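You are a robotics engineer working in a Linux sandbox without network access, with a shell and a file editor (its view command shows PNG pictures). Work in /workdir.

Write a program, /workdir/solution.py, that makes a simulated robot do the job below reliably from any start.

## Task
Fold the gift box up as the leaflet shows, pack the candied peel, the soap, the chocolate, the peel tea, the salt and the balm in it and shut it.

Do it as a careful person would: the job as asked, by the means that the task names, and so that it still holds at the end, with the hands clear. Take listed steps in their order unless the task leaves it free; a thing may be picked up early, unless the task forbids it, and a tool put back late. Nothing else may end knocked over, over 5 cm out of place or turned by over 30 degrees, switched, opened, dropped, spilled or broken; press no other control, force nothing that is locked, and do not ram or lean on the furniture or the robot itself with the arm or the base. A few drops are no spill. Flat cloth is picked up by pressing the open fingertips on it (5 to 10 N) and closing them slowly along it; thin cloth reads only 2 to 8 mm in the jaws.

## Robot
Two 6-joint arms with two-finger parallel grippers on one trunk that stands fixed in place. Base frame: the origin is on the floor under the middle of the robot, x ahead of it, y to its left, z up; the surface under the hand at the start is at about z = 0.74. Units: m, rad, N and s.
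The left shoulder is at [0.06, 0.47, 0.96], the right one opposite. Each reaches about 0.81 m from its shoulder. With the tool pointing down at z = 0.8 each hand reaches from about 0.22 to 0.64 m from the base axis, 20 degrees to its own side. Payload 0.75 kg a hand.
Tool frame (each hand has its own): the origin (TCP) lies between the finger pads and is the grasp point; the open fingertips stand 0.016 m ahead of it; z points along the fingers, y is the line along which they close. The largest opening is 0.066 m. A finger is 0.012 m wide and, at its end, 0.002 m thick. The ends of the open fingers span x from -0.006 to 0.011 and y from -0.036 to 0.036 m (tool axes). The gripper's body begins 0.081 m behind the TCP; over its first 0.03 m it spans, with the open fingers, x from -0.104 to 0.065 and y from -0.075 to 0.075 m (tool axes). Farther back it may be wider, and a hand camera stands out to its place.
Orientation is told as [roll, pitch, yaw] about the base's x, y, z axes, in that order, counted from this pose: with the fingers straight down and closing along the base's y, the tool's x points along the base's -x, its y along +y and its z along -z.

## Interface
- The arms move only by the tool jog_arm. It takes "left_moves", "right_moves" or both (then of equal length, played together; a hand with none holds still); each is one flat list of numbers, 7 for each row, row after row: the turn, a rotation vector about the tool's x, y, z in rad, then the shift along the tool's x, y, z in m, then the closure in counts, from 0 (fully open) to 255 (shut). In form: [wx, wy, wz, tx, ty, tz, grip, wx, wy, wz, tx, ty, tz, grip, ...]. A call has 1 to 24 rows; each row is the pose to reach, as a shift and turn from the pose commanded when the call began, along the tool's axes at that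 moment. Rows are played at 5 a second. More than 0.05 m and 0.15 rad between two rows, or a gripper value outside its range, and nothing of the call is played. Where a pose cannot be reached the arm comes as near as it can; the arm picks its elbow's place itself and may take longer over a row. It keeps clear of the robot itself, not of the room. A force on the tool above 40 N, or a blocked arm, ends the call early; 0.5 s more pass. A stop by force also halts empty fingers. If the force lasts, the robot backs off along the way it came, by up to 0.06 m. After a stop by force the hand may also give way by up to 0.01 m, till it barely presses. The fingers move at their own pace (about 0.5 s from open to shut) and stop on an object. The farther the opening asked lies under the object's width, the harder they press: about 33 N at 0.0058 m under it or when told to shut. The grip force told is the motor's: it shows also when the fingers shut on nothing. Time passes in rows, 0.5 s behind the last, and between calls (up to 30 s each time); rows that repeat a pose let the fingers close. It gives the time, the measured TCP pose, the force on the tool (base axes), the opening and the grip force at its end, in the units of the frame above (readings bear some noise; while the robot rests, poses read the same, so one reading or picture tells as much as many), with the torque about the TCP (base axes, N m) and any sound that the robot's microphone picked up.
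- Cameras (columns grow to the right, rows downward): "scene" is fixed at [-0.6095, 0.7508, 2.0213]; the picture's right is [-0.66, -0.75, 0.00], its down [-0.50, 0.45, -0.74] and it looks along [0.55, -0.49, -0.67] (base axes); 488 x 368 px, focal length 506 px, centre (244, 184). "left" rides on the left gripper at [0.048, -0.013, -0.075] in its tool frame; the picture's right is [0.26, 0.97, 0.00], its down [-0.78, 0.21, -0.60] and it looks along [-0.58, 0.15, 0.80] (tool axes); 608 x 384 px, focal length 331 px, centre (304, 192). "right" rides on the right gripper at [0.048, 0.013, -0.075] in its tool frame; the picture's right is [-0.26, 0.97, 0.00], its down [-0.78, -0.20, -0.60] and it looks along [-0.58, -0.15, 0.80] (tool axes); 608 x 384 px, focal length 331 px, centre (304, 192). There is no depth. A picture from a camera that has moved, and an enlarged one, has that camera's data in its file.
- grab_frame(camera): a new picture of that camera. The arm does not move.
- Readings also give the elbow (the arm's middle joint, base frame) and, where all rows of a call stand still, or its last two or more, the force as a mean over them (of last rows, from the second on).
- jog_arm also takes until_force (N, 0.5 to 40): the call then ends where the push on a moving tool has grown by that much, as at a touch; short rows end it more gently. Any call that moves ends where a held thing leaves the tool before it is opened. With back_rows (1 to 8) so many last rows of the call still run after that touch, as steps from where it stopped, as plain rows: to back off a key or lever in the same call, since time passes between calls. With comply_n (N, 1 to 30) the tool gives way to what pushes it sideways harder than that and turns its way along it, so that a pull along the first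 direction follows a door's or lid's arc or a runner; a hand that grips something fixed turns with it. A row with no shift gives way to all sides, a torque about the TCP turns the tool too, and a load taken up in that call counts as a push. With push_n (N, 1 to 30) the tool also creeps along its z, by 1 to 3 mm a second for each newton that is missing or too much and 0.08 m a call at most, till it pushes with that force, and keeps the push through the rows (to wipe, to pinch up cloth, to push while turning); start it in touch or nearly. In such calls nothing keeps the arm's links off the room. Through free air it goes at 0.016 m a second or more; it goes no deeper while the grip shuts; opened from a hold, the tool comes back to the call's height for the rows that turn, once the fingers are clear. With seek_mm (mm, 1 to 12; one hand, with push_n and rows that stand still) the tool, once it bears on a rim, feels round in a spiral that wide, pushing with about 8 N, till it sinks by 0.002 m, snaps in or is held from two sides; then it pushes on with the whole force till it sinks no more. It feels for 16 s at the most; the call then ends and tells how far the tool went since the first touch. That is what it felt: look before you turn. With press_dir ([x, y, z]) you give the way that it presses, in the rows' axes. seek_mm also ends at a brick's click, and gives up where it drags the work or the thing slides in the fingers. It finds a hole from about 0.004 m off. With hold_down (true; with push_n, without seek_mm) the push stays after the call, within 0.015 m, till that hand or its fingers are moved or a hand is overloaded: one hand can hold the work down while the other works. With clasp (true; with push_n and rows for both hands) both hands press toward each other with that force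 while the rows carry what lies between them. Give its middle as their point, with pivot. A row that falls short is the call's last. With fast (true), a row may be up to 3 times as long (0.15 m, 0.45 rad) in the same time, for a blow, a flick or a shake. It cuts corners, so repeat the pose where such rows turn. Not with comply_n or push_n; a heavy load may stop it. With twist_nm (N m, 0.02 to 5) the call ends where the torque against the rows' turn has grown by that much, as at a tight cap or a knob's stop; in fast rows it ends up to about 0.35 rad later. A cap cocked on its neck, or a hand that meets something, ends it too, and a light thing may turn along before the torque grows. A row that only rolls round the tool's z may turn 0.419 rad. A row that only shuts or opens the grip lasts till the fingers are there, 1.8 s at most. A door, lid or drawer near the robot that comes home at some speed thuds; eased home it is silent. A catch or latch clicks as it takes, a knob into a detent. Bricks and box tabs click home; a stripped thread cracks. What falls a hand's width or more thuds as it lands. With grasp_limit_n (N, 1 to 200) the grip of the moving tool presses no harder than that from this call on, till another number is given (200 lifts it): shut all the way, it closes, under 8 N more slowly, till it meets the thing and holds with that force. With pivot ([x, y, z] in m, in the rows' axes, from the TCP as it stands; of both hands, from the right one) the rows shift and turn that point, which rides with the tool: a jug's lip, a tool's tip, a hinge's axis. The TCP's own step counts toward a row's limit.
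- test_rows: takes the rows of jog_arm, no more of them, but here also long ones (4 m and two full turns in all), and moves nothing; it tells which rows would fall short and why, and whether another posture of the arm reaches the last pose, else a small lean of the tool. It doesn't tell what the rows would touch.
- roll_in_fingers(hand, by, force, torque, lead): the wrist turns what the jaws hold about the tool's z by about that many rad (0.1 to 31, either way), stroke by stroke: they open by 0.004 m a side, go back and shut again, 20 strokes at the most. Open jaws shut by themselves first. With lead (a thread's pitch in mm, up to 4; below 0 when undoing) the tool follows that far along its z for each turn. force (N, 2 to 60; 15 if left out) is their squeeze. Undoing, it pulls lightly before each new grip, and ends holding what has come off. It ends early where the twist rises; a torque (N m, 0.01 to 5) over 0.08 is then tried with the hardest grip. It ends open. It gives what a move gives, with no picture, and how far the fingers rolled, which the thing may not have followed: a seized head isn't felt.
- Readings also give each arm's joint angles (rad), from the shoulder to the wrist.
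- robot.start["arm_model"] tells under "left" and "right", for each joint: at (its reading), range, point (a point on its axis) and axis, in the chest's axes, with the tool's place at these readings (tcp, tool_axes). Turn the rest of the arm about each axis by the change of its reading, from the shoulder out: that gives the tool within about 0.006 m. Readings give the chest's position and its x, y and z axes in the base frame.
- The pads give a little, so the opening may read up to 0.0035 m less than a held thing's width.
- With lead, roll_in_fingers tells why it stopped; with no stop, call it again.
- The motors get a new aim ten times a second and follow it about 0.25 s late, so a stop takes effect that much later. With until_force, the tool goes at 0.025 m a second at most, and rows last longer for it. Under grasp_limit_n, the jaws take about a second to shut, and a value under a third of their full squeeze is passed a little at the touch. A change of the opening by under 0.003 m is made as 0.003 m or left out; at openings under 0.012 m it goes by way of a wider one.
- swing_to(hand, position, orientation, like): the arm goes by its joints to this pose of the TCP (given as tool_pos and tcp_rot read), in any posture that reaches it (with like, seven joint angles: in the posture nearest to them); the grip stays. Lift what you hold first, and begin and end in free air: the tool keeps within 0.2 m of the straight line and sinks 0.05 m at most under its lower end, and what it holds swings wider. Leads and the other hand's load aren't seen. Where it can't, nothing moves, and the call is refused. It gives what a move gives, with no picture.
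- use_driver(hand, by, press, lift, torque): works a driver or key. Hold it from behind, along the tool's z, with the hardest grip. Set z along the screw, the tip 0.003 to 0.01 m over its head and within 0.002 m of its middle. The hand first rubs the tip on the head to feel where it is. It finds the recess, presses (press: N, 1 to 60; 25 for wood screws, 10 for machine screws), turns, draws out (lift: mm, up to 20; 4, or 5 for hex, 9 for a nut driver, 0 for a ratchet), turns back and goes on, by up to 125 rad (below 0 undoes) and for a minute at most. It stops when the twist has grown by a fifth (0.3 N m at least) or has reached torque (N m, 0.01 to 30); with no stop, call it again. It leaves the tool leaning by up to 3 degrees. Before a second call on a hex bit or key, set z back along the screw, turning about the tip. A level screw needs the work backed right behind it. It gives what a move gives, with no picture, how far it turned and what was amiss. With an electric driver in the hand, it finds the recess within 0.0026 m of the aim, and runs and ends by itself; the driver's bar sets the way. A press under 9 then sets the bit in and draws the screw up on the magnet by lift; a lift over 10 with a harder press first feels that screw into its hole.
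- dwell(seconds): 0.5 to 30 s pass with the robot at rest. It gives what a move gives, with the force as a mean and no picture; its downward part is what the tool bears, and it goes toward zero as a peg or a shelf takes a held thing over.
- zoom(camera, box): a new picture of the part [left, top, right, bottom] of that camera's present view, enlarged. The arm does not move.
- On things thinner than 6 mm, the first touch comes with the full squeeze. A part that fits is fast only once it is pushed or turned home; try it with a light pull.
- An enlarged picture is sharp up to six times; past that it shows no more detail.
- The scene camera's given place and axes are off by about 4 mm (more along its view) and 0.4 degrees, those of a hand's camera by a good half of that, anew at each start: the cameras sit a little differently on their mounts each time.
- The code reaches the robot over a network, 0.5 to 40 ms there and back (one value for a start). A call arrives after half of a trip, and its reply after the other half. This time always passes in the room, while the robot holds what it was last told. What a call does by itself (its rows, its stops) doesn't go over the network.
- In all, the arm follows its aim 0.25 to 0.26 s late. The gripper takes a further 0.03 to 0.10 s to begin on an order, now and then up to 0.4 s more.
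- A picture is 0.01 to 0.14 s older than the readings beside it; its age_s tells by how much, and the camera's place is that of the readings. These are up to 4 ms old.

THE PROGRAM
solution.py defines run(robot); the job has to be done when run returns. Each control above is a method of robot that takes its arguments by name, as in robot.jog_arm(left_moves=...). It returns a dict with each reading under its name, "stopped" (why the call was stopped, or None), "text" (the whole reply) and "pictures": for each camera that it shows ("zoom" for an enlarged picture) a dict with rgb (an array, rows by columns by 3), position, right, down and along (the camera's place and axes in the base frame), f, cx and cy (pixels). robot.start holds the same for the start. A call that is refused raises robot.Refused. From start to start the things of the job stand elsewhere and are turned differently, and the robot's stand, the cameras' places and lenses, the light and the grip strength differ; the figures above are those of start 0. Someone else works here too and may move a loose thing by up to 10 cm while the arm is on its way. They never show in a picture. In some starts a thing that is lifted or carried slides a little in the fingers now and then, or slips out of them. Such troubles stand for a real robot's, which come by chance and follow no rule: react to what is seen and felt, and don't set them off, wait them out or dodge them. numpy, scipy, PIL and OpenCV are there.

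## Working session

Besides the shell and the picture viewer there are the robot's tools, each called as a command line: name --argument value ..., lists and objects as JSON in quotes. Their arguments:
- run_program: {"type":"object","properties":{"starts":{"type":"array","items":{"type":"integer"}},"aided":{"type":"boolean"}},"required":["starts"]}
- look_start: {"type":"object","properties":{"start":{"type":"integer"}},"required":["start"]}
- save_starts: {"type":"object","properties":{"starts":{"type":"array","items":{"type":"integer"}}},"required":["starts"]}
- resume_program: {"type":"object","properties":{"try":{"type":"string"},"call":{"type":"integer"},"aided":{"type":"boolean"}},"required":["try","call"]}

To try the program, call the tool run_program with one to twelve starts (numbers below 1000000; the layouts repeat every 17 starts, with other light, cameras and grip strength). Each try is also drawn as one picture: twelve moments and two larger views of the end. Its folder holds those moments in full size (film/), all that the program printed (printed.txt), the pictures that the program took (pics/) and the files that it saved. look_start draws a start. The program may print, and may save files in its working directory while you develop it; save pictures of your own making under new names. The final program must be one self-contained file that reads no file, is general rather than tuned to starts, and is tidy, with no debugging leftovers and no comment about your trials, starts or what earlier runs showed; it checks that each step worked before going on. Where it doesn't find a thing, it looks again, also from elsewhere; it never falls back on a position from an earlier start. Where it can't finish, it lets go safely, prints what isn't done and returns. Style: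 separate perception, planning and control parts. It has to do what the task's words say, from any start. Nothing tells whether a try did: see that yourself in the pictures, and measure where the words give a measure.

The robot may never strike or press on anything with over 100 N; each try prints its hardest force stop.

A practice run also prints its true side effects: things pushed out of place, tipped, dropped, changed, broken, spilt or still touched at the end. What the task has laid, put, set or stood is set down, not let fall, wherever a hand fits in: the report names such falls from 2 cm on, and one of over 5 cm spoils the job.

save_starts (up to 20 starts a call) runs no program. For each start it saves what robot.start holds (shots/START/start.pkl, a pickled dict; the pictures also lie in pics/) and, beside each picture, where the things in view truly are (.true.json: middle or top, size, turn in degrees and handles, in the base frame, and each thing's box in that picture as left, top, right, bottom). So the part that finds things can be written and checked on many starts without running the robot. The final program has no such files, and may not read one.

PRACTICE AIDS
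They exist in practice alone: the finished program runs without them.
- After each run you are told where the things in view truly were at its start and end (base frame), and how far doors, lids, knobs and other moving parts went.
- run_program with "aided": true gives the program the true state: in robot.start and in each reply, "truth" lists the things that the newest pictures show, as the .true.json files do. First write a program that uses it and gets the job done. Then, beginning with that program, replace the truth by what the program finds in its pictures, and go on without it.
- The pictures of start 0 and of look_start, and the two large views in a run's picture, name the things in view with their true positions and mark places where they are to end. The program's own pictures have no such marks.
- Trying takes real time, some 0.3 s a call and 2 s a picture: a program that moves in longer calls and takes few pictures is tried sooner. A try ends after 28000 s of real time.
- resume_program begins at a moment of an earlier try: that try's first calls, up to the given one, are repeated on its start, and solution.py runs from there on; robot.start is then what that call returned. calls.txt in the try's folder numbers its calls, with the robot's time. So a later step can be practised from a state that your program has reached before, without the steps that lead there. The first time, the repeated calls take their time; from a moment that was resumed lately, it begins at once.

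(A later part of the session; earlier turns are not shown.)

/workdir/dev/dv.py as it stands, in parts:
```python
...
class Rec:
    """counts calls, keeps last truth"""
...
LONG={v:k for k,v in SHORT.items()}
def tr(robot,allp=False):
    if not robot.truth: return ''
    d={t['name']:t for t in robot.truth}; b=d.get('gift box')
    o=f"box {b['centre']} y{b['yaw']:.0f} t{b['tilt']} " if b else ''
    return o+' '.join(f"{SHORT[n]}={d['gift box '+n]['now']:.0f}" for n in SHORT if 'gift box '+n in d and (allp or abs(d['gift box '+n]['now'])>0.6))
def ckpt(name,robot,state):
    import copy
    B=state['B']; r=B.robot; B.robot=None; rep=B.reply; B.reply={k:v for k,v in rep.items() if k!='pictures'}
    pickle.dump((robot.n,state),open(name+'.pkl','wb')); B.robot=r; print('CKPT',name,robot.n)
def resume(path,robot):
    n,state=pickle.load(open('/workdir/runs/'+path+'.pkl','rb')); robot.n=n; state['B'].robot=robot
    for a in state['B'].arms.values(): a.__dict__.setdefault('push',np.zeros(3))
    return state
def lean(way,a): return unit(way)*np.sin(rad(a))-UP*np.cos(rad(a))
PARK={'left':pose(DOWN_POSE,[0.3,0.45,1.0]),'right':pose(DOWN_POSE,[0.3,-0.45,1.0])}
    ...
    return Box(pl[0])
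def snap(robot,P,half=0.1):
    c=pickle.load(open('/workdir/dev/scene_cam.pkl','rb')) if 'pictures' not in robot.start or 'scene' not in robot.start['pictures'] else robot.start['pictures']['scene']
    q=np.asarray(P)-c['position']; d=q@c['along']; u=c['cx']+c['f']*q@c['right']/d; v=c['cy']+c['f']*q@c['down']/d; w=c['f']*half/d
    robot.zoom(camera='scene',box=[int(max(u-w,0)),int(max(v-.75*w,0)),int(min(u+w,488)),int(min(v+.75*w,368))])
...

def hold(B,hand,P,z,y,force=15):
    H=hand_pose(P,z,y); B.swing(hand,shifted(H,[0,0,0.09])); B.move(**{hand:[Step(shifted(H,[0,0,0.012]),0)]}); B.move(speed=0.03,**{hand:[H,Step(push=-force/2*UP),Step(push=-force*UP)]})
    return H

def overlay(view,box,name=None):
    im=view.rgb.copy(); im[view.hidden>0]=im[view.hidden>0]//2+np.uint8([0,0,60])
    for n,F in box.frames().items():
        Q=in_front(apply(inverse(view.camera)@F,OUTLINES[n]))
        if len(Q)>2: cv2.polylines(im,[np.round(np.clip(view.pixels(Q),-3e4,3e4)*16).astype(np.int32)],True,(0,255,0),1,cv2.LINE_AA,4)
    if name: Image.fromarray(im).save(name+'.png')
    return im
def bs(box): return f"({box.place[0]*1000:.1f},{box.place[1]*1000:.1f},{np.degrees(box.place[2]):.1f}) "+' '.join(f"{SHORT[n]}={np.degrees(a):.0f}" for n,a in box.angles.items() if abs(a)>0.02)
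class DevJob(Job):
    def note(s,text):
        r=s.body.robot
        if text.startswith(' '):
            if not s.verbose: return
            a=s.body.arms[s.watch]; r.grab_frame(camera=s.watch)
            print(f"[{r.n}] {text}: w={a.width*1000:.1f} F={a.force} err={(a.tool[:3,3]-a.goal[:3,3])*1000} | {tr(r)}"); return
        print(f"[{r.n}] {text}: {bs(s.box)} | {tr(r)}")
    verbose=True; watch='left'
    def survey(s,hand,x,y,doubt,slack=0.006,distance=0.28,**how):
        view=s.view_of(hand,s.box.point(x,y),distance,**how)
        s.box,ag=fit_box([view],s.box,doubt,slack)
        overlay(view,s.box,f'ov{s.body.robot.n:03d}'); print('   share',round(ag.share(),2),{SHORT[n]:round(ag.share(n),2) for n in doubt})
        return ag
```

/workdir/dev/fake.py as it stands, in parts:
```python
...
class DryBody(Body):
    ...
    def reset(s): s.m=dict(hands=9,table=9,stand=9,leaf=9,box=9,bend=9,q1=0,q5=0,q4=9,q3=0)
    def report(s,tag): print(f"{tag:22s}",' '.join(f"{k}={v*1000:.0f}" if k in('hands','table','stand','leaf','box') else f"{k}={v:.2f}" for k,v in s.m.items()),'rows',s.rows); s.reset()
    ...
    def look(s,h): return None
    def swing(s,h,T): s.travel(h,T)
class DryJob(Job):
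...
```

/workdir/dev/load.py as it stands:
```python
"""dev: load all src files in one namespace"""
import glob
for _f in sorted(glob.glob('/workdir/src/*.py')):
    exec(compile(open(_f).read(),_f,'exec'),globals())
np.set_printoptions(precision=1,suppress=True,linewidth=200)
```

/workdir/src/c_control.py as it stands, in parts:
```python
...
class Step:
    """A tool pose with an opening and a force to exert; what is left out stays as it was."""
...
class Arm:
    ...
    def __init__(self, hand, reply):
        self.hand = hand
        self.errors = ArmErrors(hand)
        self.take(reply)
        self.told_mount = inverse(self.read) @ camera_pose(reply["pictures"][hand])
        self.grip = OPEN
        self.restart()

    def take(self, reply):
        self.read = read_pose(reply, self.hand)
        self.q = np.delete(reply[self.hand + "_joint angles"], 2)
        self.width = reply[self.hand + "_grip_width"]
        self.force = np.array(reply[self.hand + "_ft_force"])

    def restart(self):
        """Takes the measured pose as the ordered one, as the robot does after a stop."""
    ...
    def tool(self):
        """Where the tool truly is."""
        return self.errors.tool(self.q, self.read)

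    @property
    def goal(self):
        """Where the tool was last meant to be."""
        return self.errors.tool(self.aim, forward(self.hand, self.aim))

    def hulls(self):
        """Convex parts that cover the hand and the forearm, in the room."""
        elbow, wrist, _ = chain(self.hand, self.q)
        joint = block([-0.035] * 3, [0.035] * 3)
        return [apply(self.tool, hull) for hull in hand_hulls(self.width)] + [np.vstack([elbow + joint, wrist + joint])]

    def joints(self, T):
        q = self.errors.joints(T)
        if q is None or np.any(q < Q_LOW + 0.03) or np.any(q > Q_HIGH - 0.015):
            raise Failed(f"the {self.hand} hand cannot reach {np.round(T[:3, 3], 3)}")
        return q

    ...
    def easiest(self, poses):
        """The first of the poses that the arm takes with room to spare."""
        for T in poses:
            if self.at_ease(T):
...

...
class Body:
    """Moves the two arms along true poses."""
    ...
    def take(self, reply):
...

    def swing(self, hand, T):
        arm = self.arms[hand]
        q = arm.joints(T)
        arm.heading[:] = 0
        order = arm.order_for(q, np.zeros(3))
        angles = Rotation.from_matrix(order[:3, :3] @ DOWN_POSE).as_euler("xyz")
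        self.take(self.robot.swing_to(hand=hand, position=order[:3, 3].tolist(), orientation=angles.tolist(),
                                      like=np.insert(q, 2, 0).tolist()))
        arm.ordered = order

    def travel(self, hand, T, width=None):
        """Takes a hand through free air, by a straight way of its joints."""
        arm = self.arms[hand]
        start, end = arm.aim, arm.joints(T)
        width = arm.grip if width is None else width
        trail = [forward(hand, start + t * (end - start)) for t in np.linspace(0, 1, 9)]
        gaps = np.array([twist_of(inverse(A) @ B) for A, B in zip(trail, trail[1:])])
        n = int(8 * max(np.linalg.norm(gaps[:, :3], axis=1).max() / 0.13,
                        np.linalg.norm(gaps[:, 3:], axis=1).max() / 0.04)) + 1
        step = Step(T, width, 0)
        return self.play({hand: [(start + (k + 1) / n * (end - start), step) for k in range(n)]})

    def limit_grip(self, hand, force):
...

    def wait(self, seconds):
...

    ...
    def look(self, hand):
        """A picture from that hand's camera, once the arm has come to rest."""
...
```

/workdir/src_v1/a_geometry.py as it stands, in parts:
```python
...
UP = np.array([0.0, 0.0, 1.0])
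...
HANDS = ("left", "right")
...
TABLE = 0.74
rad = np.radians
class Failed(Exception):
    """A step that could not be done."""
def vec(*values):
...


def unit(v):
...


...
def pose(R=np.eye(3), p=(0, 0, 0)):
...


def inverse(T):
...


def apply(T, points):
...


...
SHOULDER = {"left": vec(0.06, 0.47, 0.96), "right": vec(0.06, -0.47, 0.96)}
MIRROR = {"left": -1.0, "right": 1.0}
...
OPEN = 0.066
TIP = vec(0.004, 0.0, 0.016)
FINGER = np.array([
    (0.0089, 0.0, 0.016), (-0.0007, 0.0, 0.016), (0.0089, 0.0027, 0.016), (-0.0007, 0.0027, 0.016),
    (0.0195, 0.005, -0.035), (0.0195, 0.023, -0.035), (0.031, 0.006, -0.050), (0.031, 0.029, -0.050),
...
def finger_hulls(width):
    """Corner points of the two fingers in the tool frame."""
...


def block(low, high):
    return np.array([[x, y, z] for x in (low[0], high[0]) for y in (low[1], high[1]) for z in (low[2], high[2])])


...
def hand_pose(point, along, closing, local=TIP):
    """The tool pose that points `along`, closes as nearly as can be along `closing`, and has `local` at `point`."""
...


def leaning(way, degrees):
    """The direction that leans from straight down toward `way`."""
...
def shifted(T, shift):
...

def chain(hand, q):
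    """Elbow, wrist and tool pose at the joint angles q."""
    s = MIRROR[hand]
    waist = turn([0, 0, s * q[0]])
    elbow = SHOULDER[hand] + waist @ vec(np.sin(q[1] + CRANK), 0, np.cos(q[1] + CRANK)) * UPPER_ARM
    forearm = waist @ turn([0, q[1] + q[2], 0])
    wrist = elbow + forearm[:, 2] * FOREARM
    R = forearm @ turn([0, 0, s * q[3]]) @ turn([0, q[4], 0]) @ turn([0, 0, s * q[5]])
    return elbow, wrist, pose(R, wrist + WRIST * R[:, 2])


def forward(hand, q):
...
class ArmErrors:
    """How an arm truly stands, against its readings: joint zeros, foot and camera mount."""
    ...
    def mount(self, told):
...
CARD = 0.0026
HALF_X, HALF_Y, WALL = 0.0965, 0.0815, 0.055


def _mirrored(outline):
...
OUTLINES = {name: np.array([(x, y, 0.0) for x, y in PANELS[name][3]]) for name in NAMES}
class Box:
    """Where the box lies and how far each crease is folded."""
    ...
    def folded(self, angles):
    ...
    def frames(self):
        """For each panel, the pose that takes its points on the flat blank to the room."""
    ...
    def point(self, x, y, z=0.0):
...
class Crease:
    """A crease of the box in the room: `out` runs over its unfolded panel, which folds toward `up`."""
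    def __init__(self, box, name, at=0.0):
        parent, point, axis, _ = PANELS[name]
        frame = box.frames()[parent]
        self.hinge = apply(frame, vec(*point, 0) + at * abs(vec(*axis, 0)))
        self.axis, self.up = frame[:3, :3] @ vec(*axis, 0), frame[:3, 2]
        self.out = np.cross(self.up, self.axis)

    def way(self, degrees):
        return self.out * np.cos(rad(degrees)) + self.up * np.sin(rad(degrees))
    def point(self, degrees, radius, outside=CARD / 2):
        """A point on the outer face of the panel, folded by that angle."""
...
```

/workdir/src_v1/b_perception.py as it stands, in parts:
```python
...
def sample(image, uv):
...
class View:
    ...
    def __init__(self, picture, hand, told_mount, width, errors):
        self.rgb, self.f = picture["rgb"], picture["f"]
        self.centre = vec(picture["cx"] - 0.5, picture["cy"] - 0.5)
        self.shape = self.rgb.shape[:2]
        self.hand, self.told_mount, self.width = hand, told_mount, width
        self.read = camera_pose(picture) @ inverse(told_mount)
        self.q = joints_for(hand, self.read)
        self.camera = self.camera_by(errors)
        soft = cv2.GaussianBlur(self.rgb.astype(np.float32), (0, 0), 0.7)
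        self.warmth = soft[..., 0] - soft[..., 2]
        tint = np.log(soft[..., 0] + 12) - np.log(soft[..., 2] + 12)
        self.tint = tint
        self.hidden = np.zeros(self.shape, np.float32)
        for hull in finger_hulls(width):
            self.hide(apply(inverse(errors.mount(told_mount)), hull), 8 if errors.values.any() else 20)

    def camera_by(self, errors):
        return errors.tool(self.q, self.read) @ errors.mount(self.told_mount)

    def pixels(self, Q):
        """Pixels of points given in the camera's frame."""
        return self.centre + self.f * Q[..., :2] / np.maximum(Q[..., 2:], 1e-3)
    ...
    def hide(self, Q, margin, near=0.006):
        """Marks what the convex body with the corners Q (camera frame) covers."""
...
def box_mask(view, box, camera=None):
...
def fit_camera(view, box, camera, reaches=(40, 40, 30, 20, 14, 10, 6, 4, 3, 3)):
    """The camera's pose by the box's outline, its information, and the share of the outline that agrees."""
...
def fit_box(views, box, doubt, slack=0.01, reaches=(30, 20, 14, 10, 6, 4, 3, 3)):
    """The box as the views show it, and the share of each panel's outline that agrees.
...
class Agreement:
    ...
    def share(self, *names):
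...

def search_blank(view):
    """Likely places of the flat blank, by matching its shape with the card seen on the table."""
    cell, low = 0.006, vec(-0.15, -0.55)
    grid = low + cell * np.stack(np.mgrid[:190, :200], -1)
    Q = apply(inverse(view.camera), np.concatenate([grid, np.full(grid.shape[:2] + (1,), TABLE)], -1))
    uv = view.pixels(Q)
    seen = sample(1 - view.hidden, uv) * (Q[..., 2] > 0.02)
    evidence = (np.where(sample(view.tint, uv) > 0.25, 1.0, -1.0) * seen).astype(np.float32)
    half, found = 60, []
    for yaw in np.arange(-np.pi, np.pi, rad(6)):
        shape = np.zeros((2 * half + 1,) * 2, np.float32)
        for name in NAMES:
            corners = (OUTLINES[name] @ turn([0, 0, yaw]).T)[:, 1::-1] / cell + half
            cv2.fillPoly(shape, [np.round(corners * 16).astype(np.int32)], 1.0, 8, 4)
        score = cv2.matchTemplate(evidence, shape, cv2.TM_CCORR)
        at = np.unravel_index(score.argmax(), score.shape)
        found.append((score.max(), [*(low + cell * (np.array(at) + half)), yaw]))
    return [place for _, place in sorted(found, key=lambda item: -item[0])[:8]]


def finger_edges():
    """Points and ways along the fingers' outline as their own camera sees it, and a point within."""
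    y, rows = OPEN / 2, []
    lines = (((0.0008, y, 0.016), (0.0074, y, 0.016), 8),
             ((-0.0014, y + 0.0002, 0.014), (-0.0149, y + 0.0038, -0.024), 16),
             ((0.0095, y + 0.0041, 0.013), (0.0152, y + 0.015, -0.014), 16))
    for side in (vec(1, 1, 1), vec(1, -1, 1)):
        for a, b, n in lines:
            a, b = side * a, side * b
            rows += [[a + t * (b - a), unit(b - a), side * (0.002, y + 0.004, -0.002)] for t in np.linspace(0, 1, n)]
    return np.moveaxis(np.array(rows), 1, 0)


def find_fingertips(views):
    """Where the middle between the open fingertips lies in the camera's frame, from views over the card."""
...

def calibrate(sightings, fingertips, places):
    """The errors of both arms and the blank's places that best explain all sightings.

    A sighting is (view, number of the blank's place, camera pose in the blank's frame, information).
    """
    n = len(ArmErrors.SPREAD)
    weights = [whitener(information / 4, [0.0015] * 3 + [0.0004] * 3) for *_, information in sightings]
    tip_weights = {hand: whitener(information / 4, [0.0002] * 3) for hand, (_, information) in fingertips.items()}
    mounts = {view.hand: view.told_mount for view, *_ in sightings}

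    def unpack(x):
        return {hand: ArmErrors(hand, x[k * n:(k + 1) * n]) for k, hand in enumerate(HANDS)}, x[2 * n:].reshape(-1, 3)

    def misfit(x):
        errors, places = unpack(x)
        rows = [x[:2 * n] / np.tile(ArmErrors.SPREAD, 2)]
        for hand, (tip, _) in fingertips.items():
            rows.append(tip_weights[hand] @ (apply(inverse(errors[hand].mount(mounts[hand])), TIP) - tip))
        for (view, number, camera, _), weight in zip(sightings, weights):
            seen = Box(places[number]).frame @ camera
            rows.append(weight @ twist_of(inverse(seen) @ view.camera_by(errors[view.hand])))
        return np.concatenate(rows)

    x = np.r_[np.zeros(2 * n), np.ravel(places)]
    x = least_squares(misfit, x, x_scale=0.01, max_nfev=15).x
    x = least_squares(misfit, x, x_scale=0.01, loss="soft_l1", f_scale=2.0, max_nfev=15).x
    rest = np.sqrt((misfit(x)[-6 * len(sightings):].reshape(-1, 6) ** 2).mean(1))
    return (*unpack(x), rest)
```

```bash
cd /workdir && python3 - <<'E'
p='src/c_control.py'; s=open(p).read()
s=s.replace("""        self.errors = ArmErrors(hand)
        self.take(reply)""","""        self.errors = ArmErrors(hand)
        self.lift = 0.0
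        self.take(reply)""")
s=s.replace("return self.errors.tool(self.q, self.read)\n","return shifted(self.errors.tool(self.q, self.read), self.lift * UP)\n")
s=s.replace("return self.errors.tool(self.aim, forward(self.hand, self.aim))","return shifted(self.errors.tool(self.aim, forward(self.hand, self.aim)), self.lift * UP)")
s=s.replace("q = self.errors.joints(T)\n        if q is None or","q = self.errors.joints(shifted(T, -self.lift * UP))\n        if q is None or")
s=s.replace('''    def hulls(self):''','''    def lowest(self, side=0):
        """The height of the lowest point of one finger (side +1 or -1) or of both."""
        return finger_points(self.tool, self.width, side)[:, 2].min()

    def hulls(self):''')
s=s.replace("""        self.force = np.array(reply[self.hand + "_ft_force"])
""","""        self.force = np.array(reply[self.hand + "_ft_force"])
        self.squeeze = reply[self.hand + "_gripper_force"]
""")
s=s.replace('''    def swing(self, hand, T):
        arm = self.arms[hand]
        q = arm.joints(T)
''','''    def swing(self, hand, q):
        arm = self.arms[hand]
''')
s=s.replace('''    def travel(self, hand, T, width=None):
        """Takes a hand through free air, by a straight way of its joints."""
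        arm = self.arms[hand]
        start, end = arm.aim, arm.joints(T)
''','''    def travel(self, hand, end, width=None):
        """Takes a hand through free air, by a straight way of its joints."""
        arm = self.arms[hand]
        start = arm.aim
''').replace("step = Step(T, width, 0)","step = Step(None, width, 0)")
open(p,'w').write(s)

p='src/a_geometry.py'; s=open(p).read()
s=s.replace('''def block(low, high):''','''def finger_points(T, width, side=0):
    """Corner points of one finger (side +1 or -1) or of both, with the tool at T."""
    return apply(T, np.vstack([hull for s, hull in zip((1, -1), finger_hulls(width)) if s != -side]))


def pad_end(side, width):
    """The middle of a pad's end in the tool frame; side 0 for the middle between both."""
    return TIP + [0, side * width / 2, 0]


def block(low, high):''')
s=s.replace('''def chain(hand, q):''','''def finger_pose(point, along, closing, side=0, width=0.0):
    """The pose with the end of one pad (side +1 or -1; 0 for both) over a point and down at its height."""
    T = hand_pose(point, along, closing, pad_end(side, width))
    return shifted(T, UP * (point[2] - finger_points(T, width, side)[:, 2].min()))


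def chain(hand, q):''')
s=s.replace("TIP = vec(0.004, 0.0, 0.016)\n","TIP = vec(0.004, 0.0, 0.016)\nFLARE = 0.096\n")
s=s.replace("(0.0089, 0.0027, 0.016), (-0.0007, 0.0027, 0.016)","(0.0089, 0.002, 0.016), (-0.0007, 0.002, 0.016)")
s=s.replace('''        self.out = np.cross(self.up, self.axis)
''','''        self.out = np.cross(self.up, self.axis)
        self.fold = np.degrees(box.angles[name])
''')
open(p,'w').write(s)

p='src/b_perception.py'; s=open(p).read()
s=s.replace("""        self.hidden = np.zeros(self.shape, np.float32)
        for hull in finger_hulls(width):
            self.hide(apply(inverse(errors.mount(told_mount)), hull), 8 if errors.values.any() else 20)
""","""        self.hidden = np.zeros(self.shape, np.float32)
        for hull in finger_hulls(width):
            self.hide(apply(inverse(errors.mount(told_mount)), hull), 8 if errors.values.any() else 20)

    @property
    def evidence(self):
        \"\"\"+1 where card is seen, -1 where something else is, 0 where the robot hides it.\"\"\"
        return (np.where(self.tint > 0.25, 1, -1) * (1 - self.hidden)).astype(np.float32)
""")
a=s.index("def search_blank(view):"); b=s.index("def finger_edges():")
s=s[:a]+'''def search_box(view, box, count=5):
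    """Likely places of the box, anywhere near: its shadow from the camera is matched with the card seen."""
    cell, low, half, found = 0.005, vec(-0.2, -0.6), 76, []
    grid = low + cell * np.stack(np.mgrid[:250, :260], -1)
    Q = apply(inverse(view.camera), np.concatenate([grid, np.full(grid.shape[:2] + (1,), TABLE)], -1))
    evidence = sample(view.evidence, view.pixels(Q)) * (Q[..., 2] > 0.02)
    eye = view.camera[:3, 3]
    for yaw in np.arange(-np.pi, np.pi, rad(5)):
        shape = np.zeros((2 * half + 1,) * 2, np.float32)
        for name, frame in Box([*box.place[:2], yaw], box.angles).frames().items():
            P = apply(frame, OUTLINES[name])
            P = eye + (P - eye) * (eye[2] - TABLE) / np.maximum(eye[2] - P[:, 2:], 0.03)
            corners = (P[:, :2] - box.place[:2])[:, ::-1] / cell + half
            cv2.fillPoly(shape, [np.round(corners * 16).astype(np.int32)], 1.0, 8, 4)
        score = cv2.matchTemplate(evidence, shape, cv2.TM_CCORR)
        at = np.unravel_index(score.argmax(), score.shape)
        found.append((score.max(), Box([*(low + cell * (np.array(at) + half)), yaw], box.angles)))
    return [box for _, box in sorted(found, key=lambda item: -item[0])[:count]]


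def search_fold(view, box, name, degrees):
    """The box with that crease at the one of these angles that covers the card seen best."""
    evidence = view.evidence
    return max((box.folded({name: rad(a)}) for a in degrees), key=lambda box: (box_mask(view, box) * evidence).sum())


def follow_box(view, box, name=None):
    """The box as it is now, given how it was thought to be and the crease that was last worked on."""
    def fitted(box, slack):
        if name is None:
            return fit_box([view], box, {}, slack)
        box = fit_box([view], box, {name: 15}, slack, (30, 20, 12, 6))[0]
        return fit_box([view], search_fold(view, box, name, range(0, 125, 3)), {name: 10}, 0.004, (12, 8, 6, 4, 3, 3))

    fits = [fitted(box, 0.01)]
    if fits[0][1].share() < 0.85:
        fits += [fitted(guess, 0.015) for guess in search_box(view, box)]
    return max(fits, key=lambda fit: fit[1].share())


'''+s[b:]
s+='''

def calibrate_on_blank(views):
    """The arms' errors and the flat blank's place from views of it, or None where they don't agree."""
    def sighting(view, guesses, camera):
        fits = [(fit_camera(view, box, camera), box) for box in guesses]
        fits = [(fit, box) for fit, box in fits if fit and fit[2] > 0.8]
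        if fits:
            (camera, information, _), box = max(fits, key=lambda item: item[0][2])
            return view, inverse(box.frame) @ camera, information, box.place

    fingertips = {hand: find_fingertips([view for view in views if view.hand == hand]) for hand in HANDS}
    sightings = [sighting(view, search_box(view, Box(FOLDING_PLACE), 4), view.camera) for view in views]
    for _ in range(2):
        sightings = [found for found in sightings if found]
        if min(sum(found[0].hand == hand for found in sightings) for hand in HANDS) < 3:
            return None
        errors, place, rest = calibrate(sightings, fingertips)
        sightings = [sighting(view, [Box(place)], view.camera_by(errors[view.hand])) for view in views]
    good = [sum(found is not None and found[0].hand == hand for found in sightings) for hand in HANDS]
    return (errors, Box(place)) if rest.max() < 2.5 and min(good) >= 6 else None
'''
s=s.replace('''def calibrate(sightings, fingertips, places):
    """The errors of both arms and the blank's places that best explain all sightings.

    A sighting is (view, number of the blank's place, camera pose in the blank's frame, information).''','''def calibrate(sightings, fingertips):
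    """The errors of both arms and the blank's place that best explain all sightings, and each one's misfit.

    A sighting is (view, camera pose in the blank's frame, its information, the blank's rough place).''')
s=s.replace("for *_, information in sightings]","for _, _, information, _ in sightings]")
s=s.replace("x[2 * n:].reshape(-1, 3)","x[2 * n:]").replace("errors, places = unpack(x)","errors, place = unpack(x)")
s=s.replace("for (view, number, camera, _), weight in","for (view, camera, _, _), weight in").replace("Box(places[number]).frame","Box(place).frame")
s=s.replace("np.ravel(places)]","np.median([place for *_, place in sightings], axis=0)]")
open(p,'w').write(s)

p='src/a_geometry.py'; s=open(p).read()
s=s.replace("HALF_X, HALF_Y, WALL = 0.0965, 0.0815, 0.055\n","HALF_X, HALF_Y, WALL = 0.0965, 0.0815, 0.055\nFOLDING_PLACE = vec(0.42, 0.09, 0.0)\n")
open(p,'w').write(s)
E
cat > src/d_planning.py <<'E'

# ======================================================================
# Planning: the moves of the job
# ======================================================================

CLEAR = 0.12
LOOKOUTS = {
    "left": [(-0.15, 0.3, 2.1, 0.85, 1.5, -0.1), (0.35, 0.2, 2.0, 0.15, 0.35, -1.65), (0.2, -0.1, 2.6, 1.3, 0.5, -2.1),
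             (0.45, 0.65, 1.3, 0.0, 1.35, -2.15), (1.4, 0.55, 1.5, -1.25, 1.0, -2.35),
             (1.55, 0.1, 2.3, -1.65, 1.05, -1.85), (1.2, 0.6, 1.15, -0.1, 1.7, 0.65)],
    "right": [(0.6, 0.2, 2.1, -0.25, 0.4, -0.5), (1.4, 0.45, 1.6, -1.1, 0.75, -2.6), (0.6, 0.9, 0.85, 0.4, 1.6, -1.05),
              (0.1, 0.45, 2.0, 0.95, 1.3, -1.3), (1.4, 0.5, 1.4, -0.55, 1.6, 0.8), (0.3, 0.75, 1.4, 1.1, 1.15, 2.55),
              (0.15, -0.3, 2.6, 1.6, 0.8, 1.5)]}
PARKED = {hand: hand_pose(vec(0.33, -0.36 * MIRROR[hand], 0.95), -UP, vec(0, 1, 0)) for hand in HANDS}


def outward(hand, point):
    """The level direction from that hand's shoulder to a point."""
    return unit((point - SHOULDER[hand]) * [1, 1, 0])


class Job:
    def __init__(self, body):
        self.body, self.arms = body, body.arms
        self.box = Box(FOLDING_PLACE)

    def note(self, text):
        pass

    # ---- getting about ----

    def move(self, hand, steps, speed=0.15):
        return self.body.move(speed=speed, **{hand: steps})

    def rise(self, hand, height=CLEAR):
        """Lets go of any push and takes the hand straight up."""
        arm = self.arms[hand]
        here = arm.tool if arm.push.any() else arm.goal
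        if here[2, 3] < TABLE + height - 0.005:
            self.move(hand, [Step(here, push=0), shifted(here, UP * (TABLE + height - here[2, 3]))])

    def go_over(self, hand, T, width, height=CLEAR):
        self.rise(hand, height)
        self.body.travel(hand, self.arms[hand].joints(shifted(T, UP * max(TABLE + height - T[2, 3], 0))), width)

    def park(self, hand):
        self.go_over(hand, PARKED[hand], None)

    def make_good(self, hand, T, local=TIP, ways=(1, 1, 1), within=0.0012):
        """Moves on by what a point of the hand still lacks of its place in the pose T."""
        arm = self.arms[hand]
        for _ in range(4):
            lack = (apply(T, local) - apply(arm.tool, local)) * ways
            if np.linalg.norm(lack) < within:
                break
            self.move(hand, [shifted(arm.goal, 0.8 * lack * min(1, 0.01 / np.linalg.norm(lack)))], 0.03)

    # ---- looking ----

    def get_bearings(self):
        """Finds the flat blank, and by it how both arms truly stand."""
        for hand in HANDS:
            self.body.swing(hand, self.arms[hand].joints(PARKED[hand]))
        for _ in range(4):
            views = []
            for hand in HANDS:
                for joints in LOOKOUTS[hand]:
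                    self.body.travel(hand, vec(*joints), OPEN)
                    views.append(self.body.look(hand))
                self.park(hand)
            found = calibrate_on_blank(views)
            if found:
                errors, self.box = found
                for hand in HANDS:
                    self.arms[hand].errors = errors[hand]
                return
        raise Failed("the flat box was not found")

    def view_of(self, hand, point, distance=0.28, way=None, slope=66):
        """Looks at a point along the level direction `way`, from as nearly that slope as the arm allows."""
        arm = self.arms[hand]
        way = outward(hand, point) if way is None else unit(way)
        right = np.cross(UP, way)

        def tool(slope):
            along = leaning(way, 100 - slope)
            place = point - distance * leaning(way, 90 - slope)
            return pose(np.column_stack([right, np.cross(along, right), along]), place) @ inverse(arm.told_mount)

        self.go_over(hand, arm.easiest(tool(s) for s in range(slope, 20, -4)), OPEN)
        return self.body.look(hand)

    def survey(self, hand, x, y, name=None, **how):
        """Looks at that part of the box and brings what is known of it up to date."""
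        view = self.view_of(hand, self.box.point(x, y), **how)
        self.box, agreement = follow_box(view, self.box, name)
        return agreement

    # ---- holding and sliding the box ----

    def press(self, hand, x, y, force, lean):
        """Presses the shut fingers on a panel that lies flat, and learns by the touch how high they truly are."""
        arm = self.arms[hand]
        T = finger_pose(self.box.point(x, y, CARD / 2), leaning(vec(0, MIRROR[hand], 0), lean), vec(0, 1, 0))
        self.go_over(hand, T, 0)
        self.move(hand, [shifted(T, 0.012 * UP)])
        self.move(hand, [T, Step(push=-force / 2 * UP), Step(push=-force * UP)], 0.03)
        arm.lift = np.clip(arm.lift + TABLE + CARD - arm.lowest(), -0.005, 0.005)

    def drag_to(self, place, hands):
        """Slides the box with the hands that press on it."""
        spots = {hand: apply(inverse(self.box.frame), apply(self.arms[hand].tool, TIP)) for hand in hands}
        way = [Box(self.box.place + t * (place - self.box.place), self.box.angles) for t in (1 / 3, 2 / 3, 1)]
        self.body.move(speed=0.06, **{
            hand: [shifted(self.arms[hand].goal, box.point(*spot) - self.box.point(*spot)) for box in way]
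            for hand, spot in spots.items()})
        self.box = way[-1]
        for _ in range(5):
            lacks = {hand: (self.box.point(*spot) - apply(self.arms[hand].tool, TIP)) * [1, 1, 0]
                     for hand, spot in spots.items()}
            if max(map(np.linalg.norm, lacks.values())) < 0.002:
                break
            self.body.move(speed=0.04, **{hand: [shifted(self.arms[hand].goal, lack)] for hand, lack in lacks.items()})
        self.body.move(speed=0.04, **{hand: [self.arms[hand].tool] for hand in hands})

    def square_up(self, place):
        self.press("left", 0, 0.2, 9, 0)
        self.press("right", 0, -0.05, 9, 35)
        self.drag_to(place, HANDS)
        for hand in HANDS:
            self.rise(hand)
        self.park("right")

    # ---- folding a panel that lies flat, with one hand ----

    def stroke(self, hand, crease, depth, sway):
        """One finger pins the card behind a crease; the other takes the panel's edge up, and over where it can."""
        arm = self.arms[hand]
        side = 1 if np.cross(crease.up, crease.out) @ outward(hand, crease.hinge) < 0 else -1
        reach, height = depth * np.cos(rad(crease.fold)), depth * np.sin(rad(max(crease.fold, 0)))
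        flat = height < 0.004

        def rolled(point, finger, degrees, gap):
            return finger_pose(point, unit(sway - crease.way(degrees + 90)), side * crease.way(degrees), finger, gap)

        self.body.limit_grip(hand, 10)
        if flat:
            width = min(depth + 0.014, OPEN)
            foot = crease.hinge + (depth + 0.004) * crease.out - CARD / 2 * UP
            self.land(hand, rolled(foot, side, -6, width), width, 3)
            foot = foot - 0.007 * crease.out
            self.move(hand, [shifted(arm.goal, -0.007 * crease.out)], 0.02)
            self.make_good(hand, rolled(foot, side, -6, width), pad_end(side, width), (1, 1, 0), 0.0015)
            foot = apply(arm.tool, pad_end(side, width)) * [1, 1, 0] + TABLE * UP
            self.move(hand, [Step(rolled(foot, side, -5, width), push=-12 * UP)], 0.02)
            level = arm.lowest(side)
            for degrees in np.arange(-3.4, 1.5, 0.45):
                self.move(hand, [rolled(foot, side, degrees, width)], 0.02)
                if arm.lowest(side) > level + 0.0003:
                    break
            self.note(f"  level {degrees:.1f} rise {(arm.lowest(side) - level) * 1000:.2f}")
            start, back, height = degrees, arm.width - depth, 0.0
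        else:
            start, back = -1.0, min(OPEN - 0.005 - reach + FLARE * height, 0.032)
            self.land(hand, rolled(crease.hinge - back * crease.out + CARD / 2 * UP, -side, start, OPEN), OPEN, 13)
        pin = apply(arm.tool, pad_end(-side, arm.width)) * [1, 1, 0] + (TABLE + CARD) * UP
        back = back if flat else (crease.hinge - pin) @ crease.out

        def lead(degrees):
            """By how much the panel is ahead of the hand's roll while its edge sticks to the finger."""
            return np.arcsin(min((height + back * np.sin(rad(degrees))) / depth, 0.93))

        def carried(degrees):
            gap = depth * np.cos(lead(degrees)) + back * np.cos(rad(degrees)) - FLARE * height
            return Step(rolled(pin, -side, degrees, gap), gap - 0.006)

        roll = 27 if flat else 42
        self.move(hand, [carried(start)] * 5, 0.02)
        self.note("  touch")
        self.move(hand, [carried(a) for a in np.linspace(start, roll, 7)], 0.035)
        fold = roll + np.degrees(lead(roll))
        if lead(roll) > rad(58):
            self.note("  rolled")
            lean = rad(roll) + FLARE
            fold = min(np.degrees(lean + np.arccos(-np.cos(lean) * back / depth)), 139 if depth > 0.05 else 170)
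            gap = (back * np.sin(rad(fold)) + CARD) / np.sin(rad(fold - roll))
            self.body.limit_grip(hand, 16)
            self.move(hand, [Step(rolled(pin, -side, roll, gap), max(gap - 0.006, 0), -17 * UP)], 0.008)
        self.body.wait(6.0)
        self.note(f"  held {fold:.0f} back {back * 1000:.1f} grip {arm.grip * 1000:.1f}")
        self.move(hand, [Step(rolled(pin, -side, roll, OPEN), OPEN, -10 * UP)], 0.02)
        self.move(hand, [Step(arm.tool, push=0), shifted(rolled(pin, -side, roll, OPEN), 0.005 * UP),
                         shifted(rolled(pin + 0.004 * crease.out, -side, 15, OPEN), 0.012 * UP)], 0.06)
        return 0.58 * fold

    def land(self, hand, T, width, force):
        """Comes down on the pose T from above and presses there."""
        hover = shifted(T, 0.008 * UP)
        self.go_over(hand, T, width)
        self.move(hand, [shifted(T, 0.06 * UP)])
        self.make_good(hand, shifted(T, 0.06 * UP), within=0.002)
        self.move(hand, [hover], 0.08)
        self.make_good(hand, hover)
        self.move(hand, [shifted(self.arms[hand].goal, -0.008 * UP), Step(push=-force / 2 * UP),
                         Step(push=-force * UP)], 0.03)

    def fold_flat_panel(self, hand, name, at, depth, sway, goal):
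        for _ in range(8):
            crease = Crease(self.box, name, at)
            if crease.fold > goal:
                return
            rest = self.stroke(hand, crease, depth, sway)
            self.box = self.box.folded({name: rad(rest)})
            x, y, _ = apply(inverse(self.box.frame), crease.hinge)
            self.survey(hand, 0.5 * x, y - 0.03, name)
            self.note(f"{name} {rest:.0f}")
        raise Failed(f"the {name} would not fold")
E
python3 - <<'E'
p='/workdir/dev/dv.py'; s=open(p).read()
a=s.index("def lean(way,a)"); b=s.index("def snap(")
s=s[:a]+s[b:]
a=s.index("def hold(B,hand"); b=s.index("def overlay(")
s=s[:a]+s[b:]
a=s.index("class DevJob")
s=s[:a]+'''class DevJob(Job):
    verbose=True; watch='left'; cheat=False
    def __init__(s,body,box=None):
        super().__init__(body)
        if box is not None: s.box=box
    def note(s,text):
        r=s.body.robot
        if text.startswith(' '):
            if not s.verbose: return
            a=s.body.arms[s.watch]; r.grab_frame(camera=s.watch)
            print(f"[{r.n}] {text}: w={a.width*1000:.1f} sq={a.squeeze:.0f} F={np.linalg.norm(a.force):.0f} e={(a.tool[:3,3]-a.goal[:3,3])*1000} | {tr(r)}"); return
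        print(f"[{r.n}] {text}: {bs(s.box)} sh={getattr(s,'sh',0):.2f} | {tr(r)}")
    def view_of(s,*a,**k):
        s.view=super().view_of(*a,**k); r=s.body.robot
        v=s.view; pickle.dump(dict(rgb=v.rgb,f=v.f,centre=v.centre,camera=v.camera,hidden=v.hidden>0,truth=r.truth,box=s.box,hand=v.hand),open(f'view{r.n:03d}.pkl','wb'))
        return s.view
    def survey(s,*a,**k):
        ag=super().survey(*a,**k); s.sh=ag.share(); overlay(s.view,s.box,f'ov{s.body.robot.n:03d}')
        if s.cheat:
            for t in s.body.robot.truth:
                n=t['name'][9:]
                if n in s.box.angles and abs(np.degrees(s.box.angles[n])-t['now'])>3: print('   cheat',n,round(np.degrees(s.box.angles[n])),t['now']); s.box=s.box.folded({n:rad(t['now'])})
        return ag
def save(name,J): ckpt(name,J.body.robot,dict(B=J.body,box=J.box))
def again(path,robot):
    robot=Rec(robot); S=resume(path,robot); return DevJob(S['B'],S['box'])
'''
open(p,'w').write(s)
p='/workdir/dev/fake.py'; s=open(p).read()
a=s.index("    def swing(s,h,T)")
s=s[:a]+'''    def swing(s,h,q): s.travel(h,q)
class DryJob(Job):
    def note(s,text):
        if not text.startswith(" "): s.body.report(text)
    def survey(s,hand,x,y,name=None,**how): s.view_of(hand,s.box.point(x,y),**how)
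def dry(place=(0.399,0.06,0.244),angles={}):
    B=DryBody(); J=DryJob(B); J.box=Box(place,{LONG[k]:rad(v) for k,v in angles.items()}); B.job=J; J.park('left'); J.park('right'); B.reset(); return J
'''
open(p,'w').write(s)
E
cat > dev/t1.py <<'E'
import sys; sys.path.insert(0,'/workdir/dev')
from fake import *
J=dry(); J.square_up(FOLDING_PLACE); J.note('drag')
Z=np.zeros(3)
J.fold_flat_panel('left','left side',0.04,0.0547,Z,75)
J.fold_flat_panel('left','right side',0.06,0.0547,J.box.way(0,-0.15),75)
J.fold_flat_panel('left','left lid wing',0.018,0.047,Z,88)
J.fold_flat_panel('left','right lid wing',0.018,0.047,J.box.way(0,0.15),88)
J.fold_flat_panel('left','lid flap',0,0.0462,Z,88)
E
python3 dev/t1.py
```

```text
drag                   hands=198 table=40 stand=104 leaf=106 box=39 bend=0.98 q1=0.96 q5=0.63 q4=0.60 q3=0.80 rows 77
left side 19           hands=371 table=71 stand=27 leaf=158 box=70 bend=1.26 q1=0.77 q5=0.95 q4=0.67 q3=0.34 rows 169
left side 40           hands=371 table=44 stand=41 leaf=159 box=44 bend=1.03 q1=0.94 q5=1.00 q4=0.74 q3=0.46 rows 248
left side 81           hands=371 table=32 stand=52 leaf=129 box=32 bend=0.88 q1=1.03 q5=1.00 q4=0.75 q3=0.45 rows 338
right side 19          hands=369 table=66 stand=119 leaf=14 box=65 bend=0.44 q1=1.11 q5=1.09 q4=0.43 q3=0.39 rows 426
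right side 40          hands=407 table=41 stand=142 leaf=27 box=46 bend=0.67 q1=1.01 q5=1.09 q4=0.32 q3=1.48 rows 508
right side 81          hands=407 table=28 stand=117 leaf=39 box=34 bend=0.76 q1=0.97 q5=1.08 q4=0.32 q3=1.65 rows 601
left lid wing 20       hands=427 table=69 stand=36 leaf=198 box=44 bend=1.33 q1=0.54 q5=1.30 q4=0.36 q3=0.20 rows 689
left lid wing 46       hands=549 table=42 stand=53 leaf=144 box=46 bend=1.51 q1=0.72 q5=1.34 q4=0.46 q3=0.24 rows 775
left lid wing 95       hands=549 table=30 stand=66 leaf=113 box=40 bend=1.38 q1=0.81 q5=1.34 q4=0.49 q3=0.23 rows 873
right lid wing 20      hands=536 table=69 stand=116 leaf=61 box=27 bend=0.96 q1=0.88 q5=1.20 q4=0.48 q3=0.82 rows 963
right lid wing 46      hands=539 table=42 stand=130 leaf=61 box=29 bend=1.11 q1=0.81 q5=1.15 q4=0.43 q3=1.71 rows 1051
right lid wing 95      hands=537 table=30 stand=103 leaf=64 box=12 bend=1.19 q1=0.77 q5=1.14 q4=0.43 q3=1.82 rows 1150
lid flap 20            hands=546 table=69 stand=123 leaf=119 box=34 bend=1.65 q1=0.58 q5=0.81 q4=0.63 q3=0.51 rows 1237
lid flap 47            hands=497 table=42 stand=123 leaf=108 box=25 bend=1.54 q1=0.71 q5=0.96 q4=0.64 q3=0.64 rows 1320
lid flap 96            hands=474 table=30 stand=123 leaf=104 box=21 bend=1.46 q1=0.77 q5=0.98 q4=0.64 q3=0.63 rows 1415
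```

```bash
cd /workdir && sed -i 's/FOLDING_PLACE = vec(0.42, 0.09, 0.0)/FOLDING_PLACE = vec(0.412, 0.09, 0.0)/' src/a_geometry.py && cat > solution.py <<'E'
import sys; sys.path.insert(0,'/workdir/dev')
from dv import *
def run(robot):
    robot=Rec(robot); J=DevJob(Body(robot)); J.cheat=True
    J.get_bearings(); J.note('cal'); save('cal',J)
    J.square_up(FOLDING_PLACE); print('lift',[round(a.lift*1000,1) for a in J.arms.values()])
    J.survey('left',0,0.03); J.note('squared'); save('sq',J)
    Z=np.zeros(3)
    J.fold_flat_panel('left','left side',0.04,0.0547,Z,75)
    J.fold_flat_panel('left','right side',0.06,0.0547,J.box.way(0,-0.15),75)
    save('sides',J)
E
```

```text
(no output)
```

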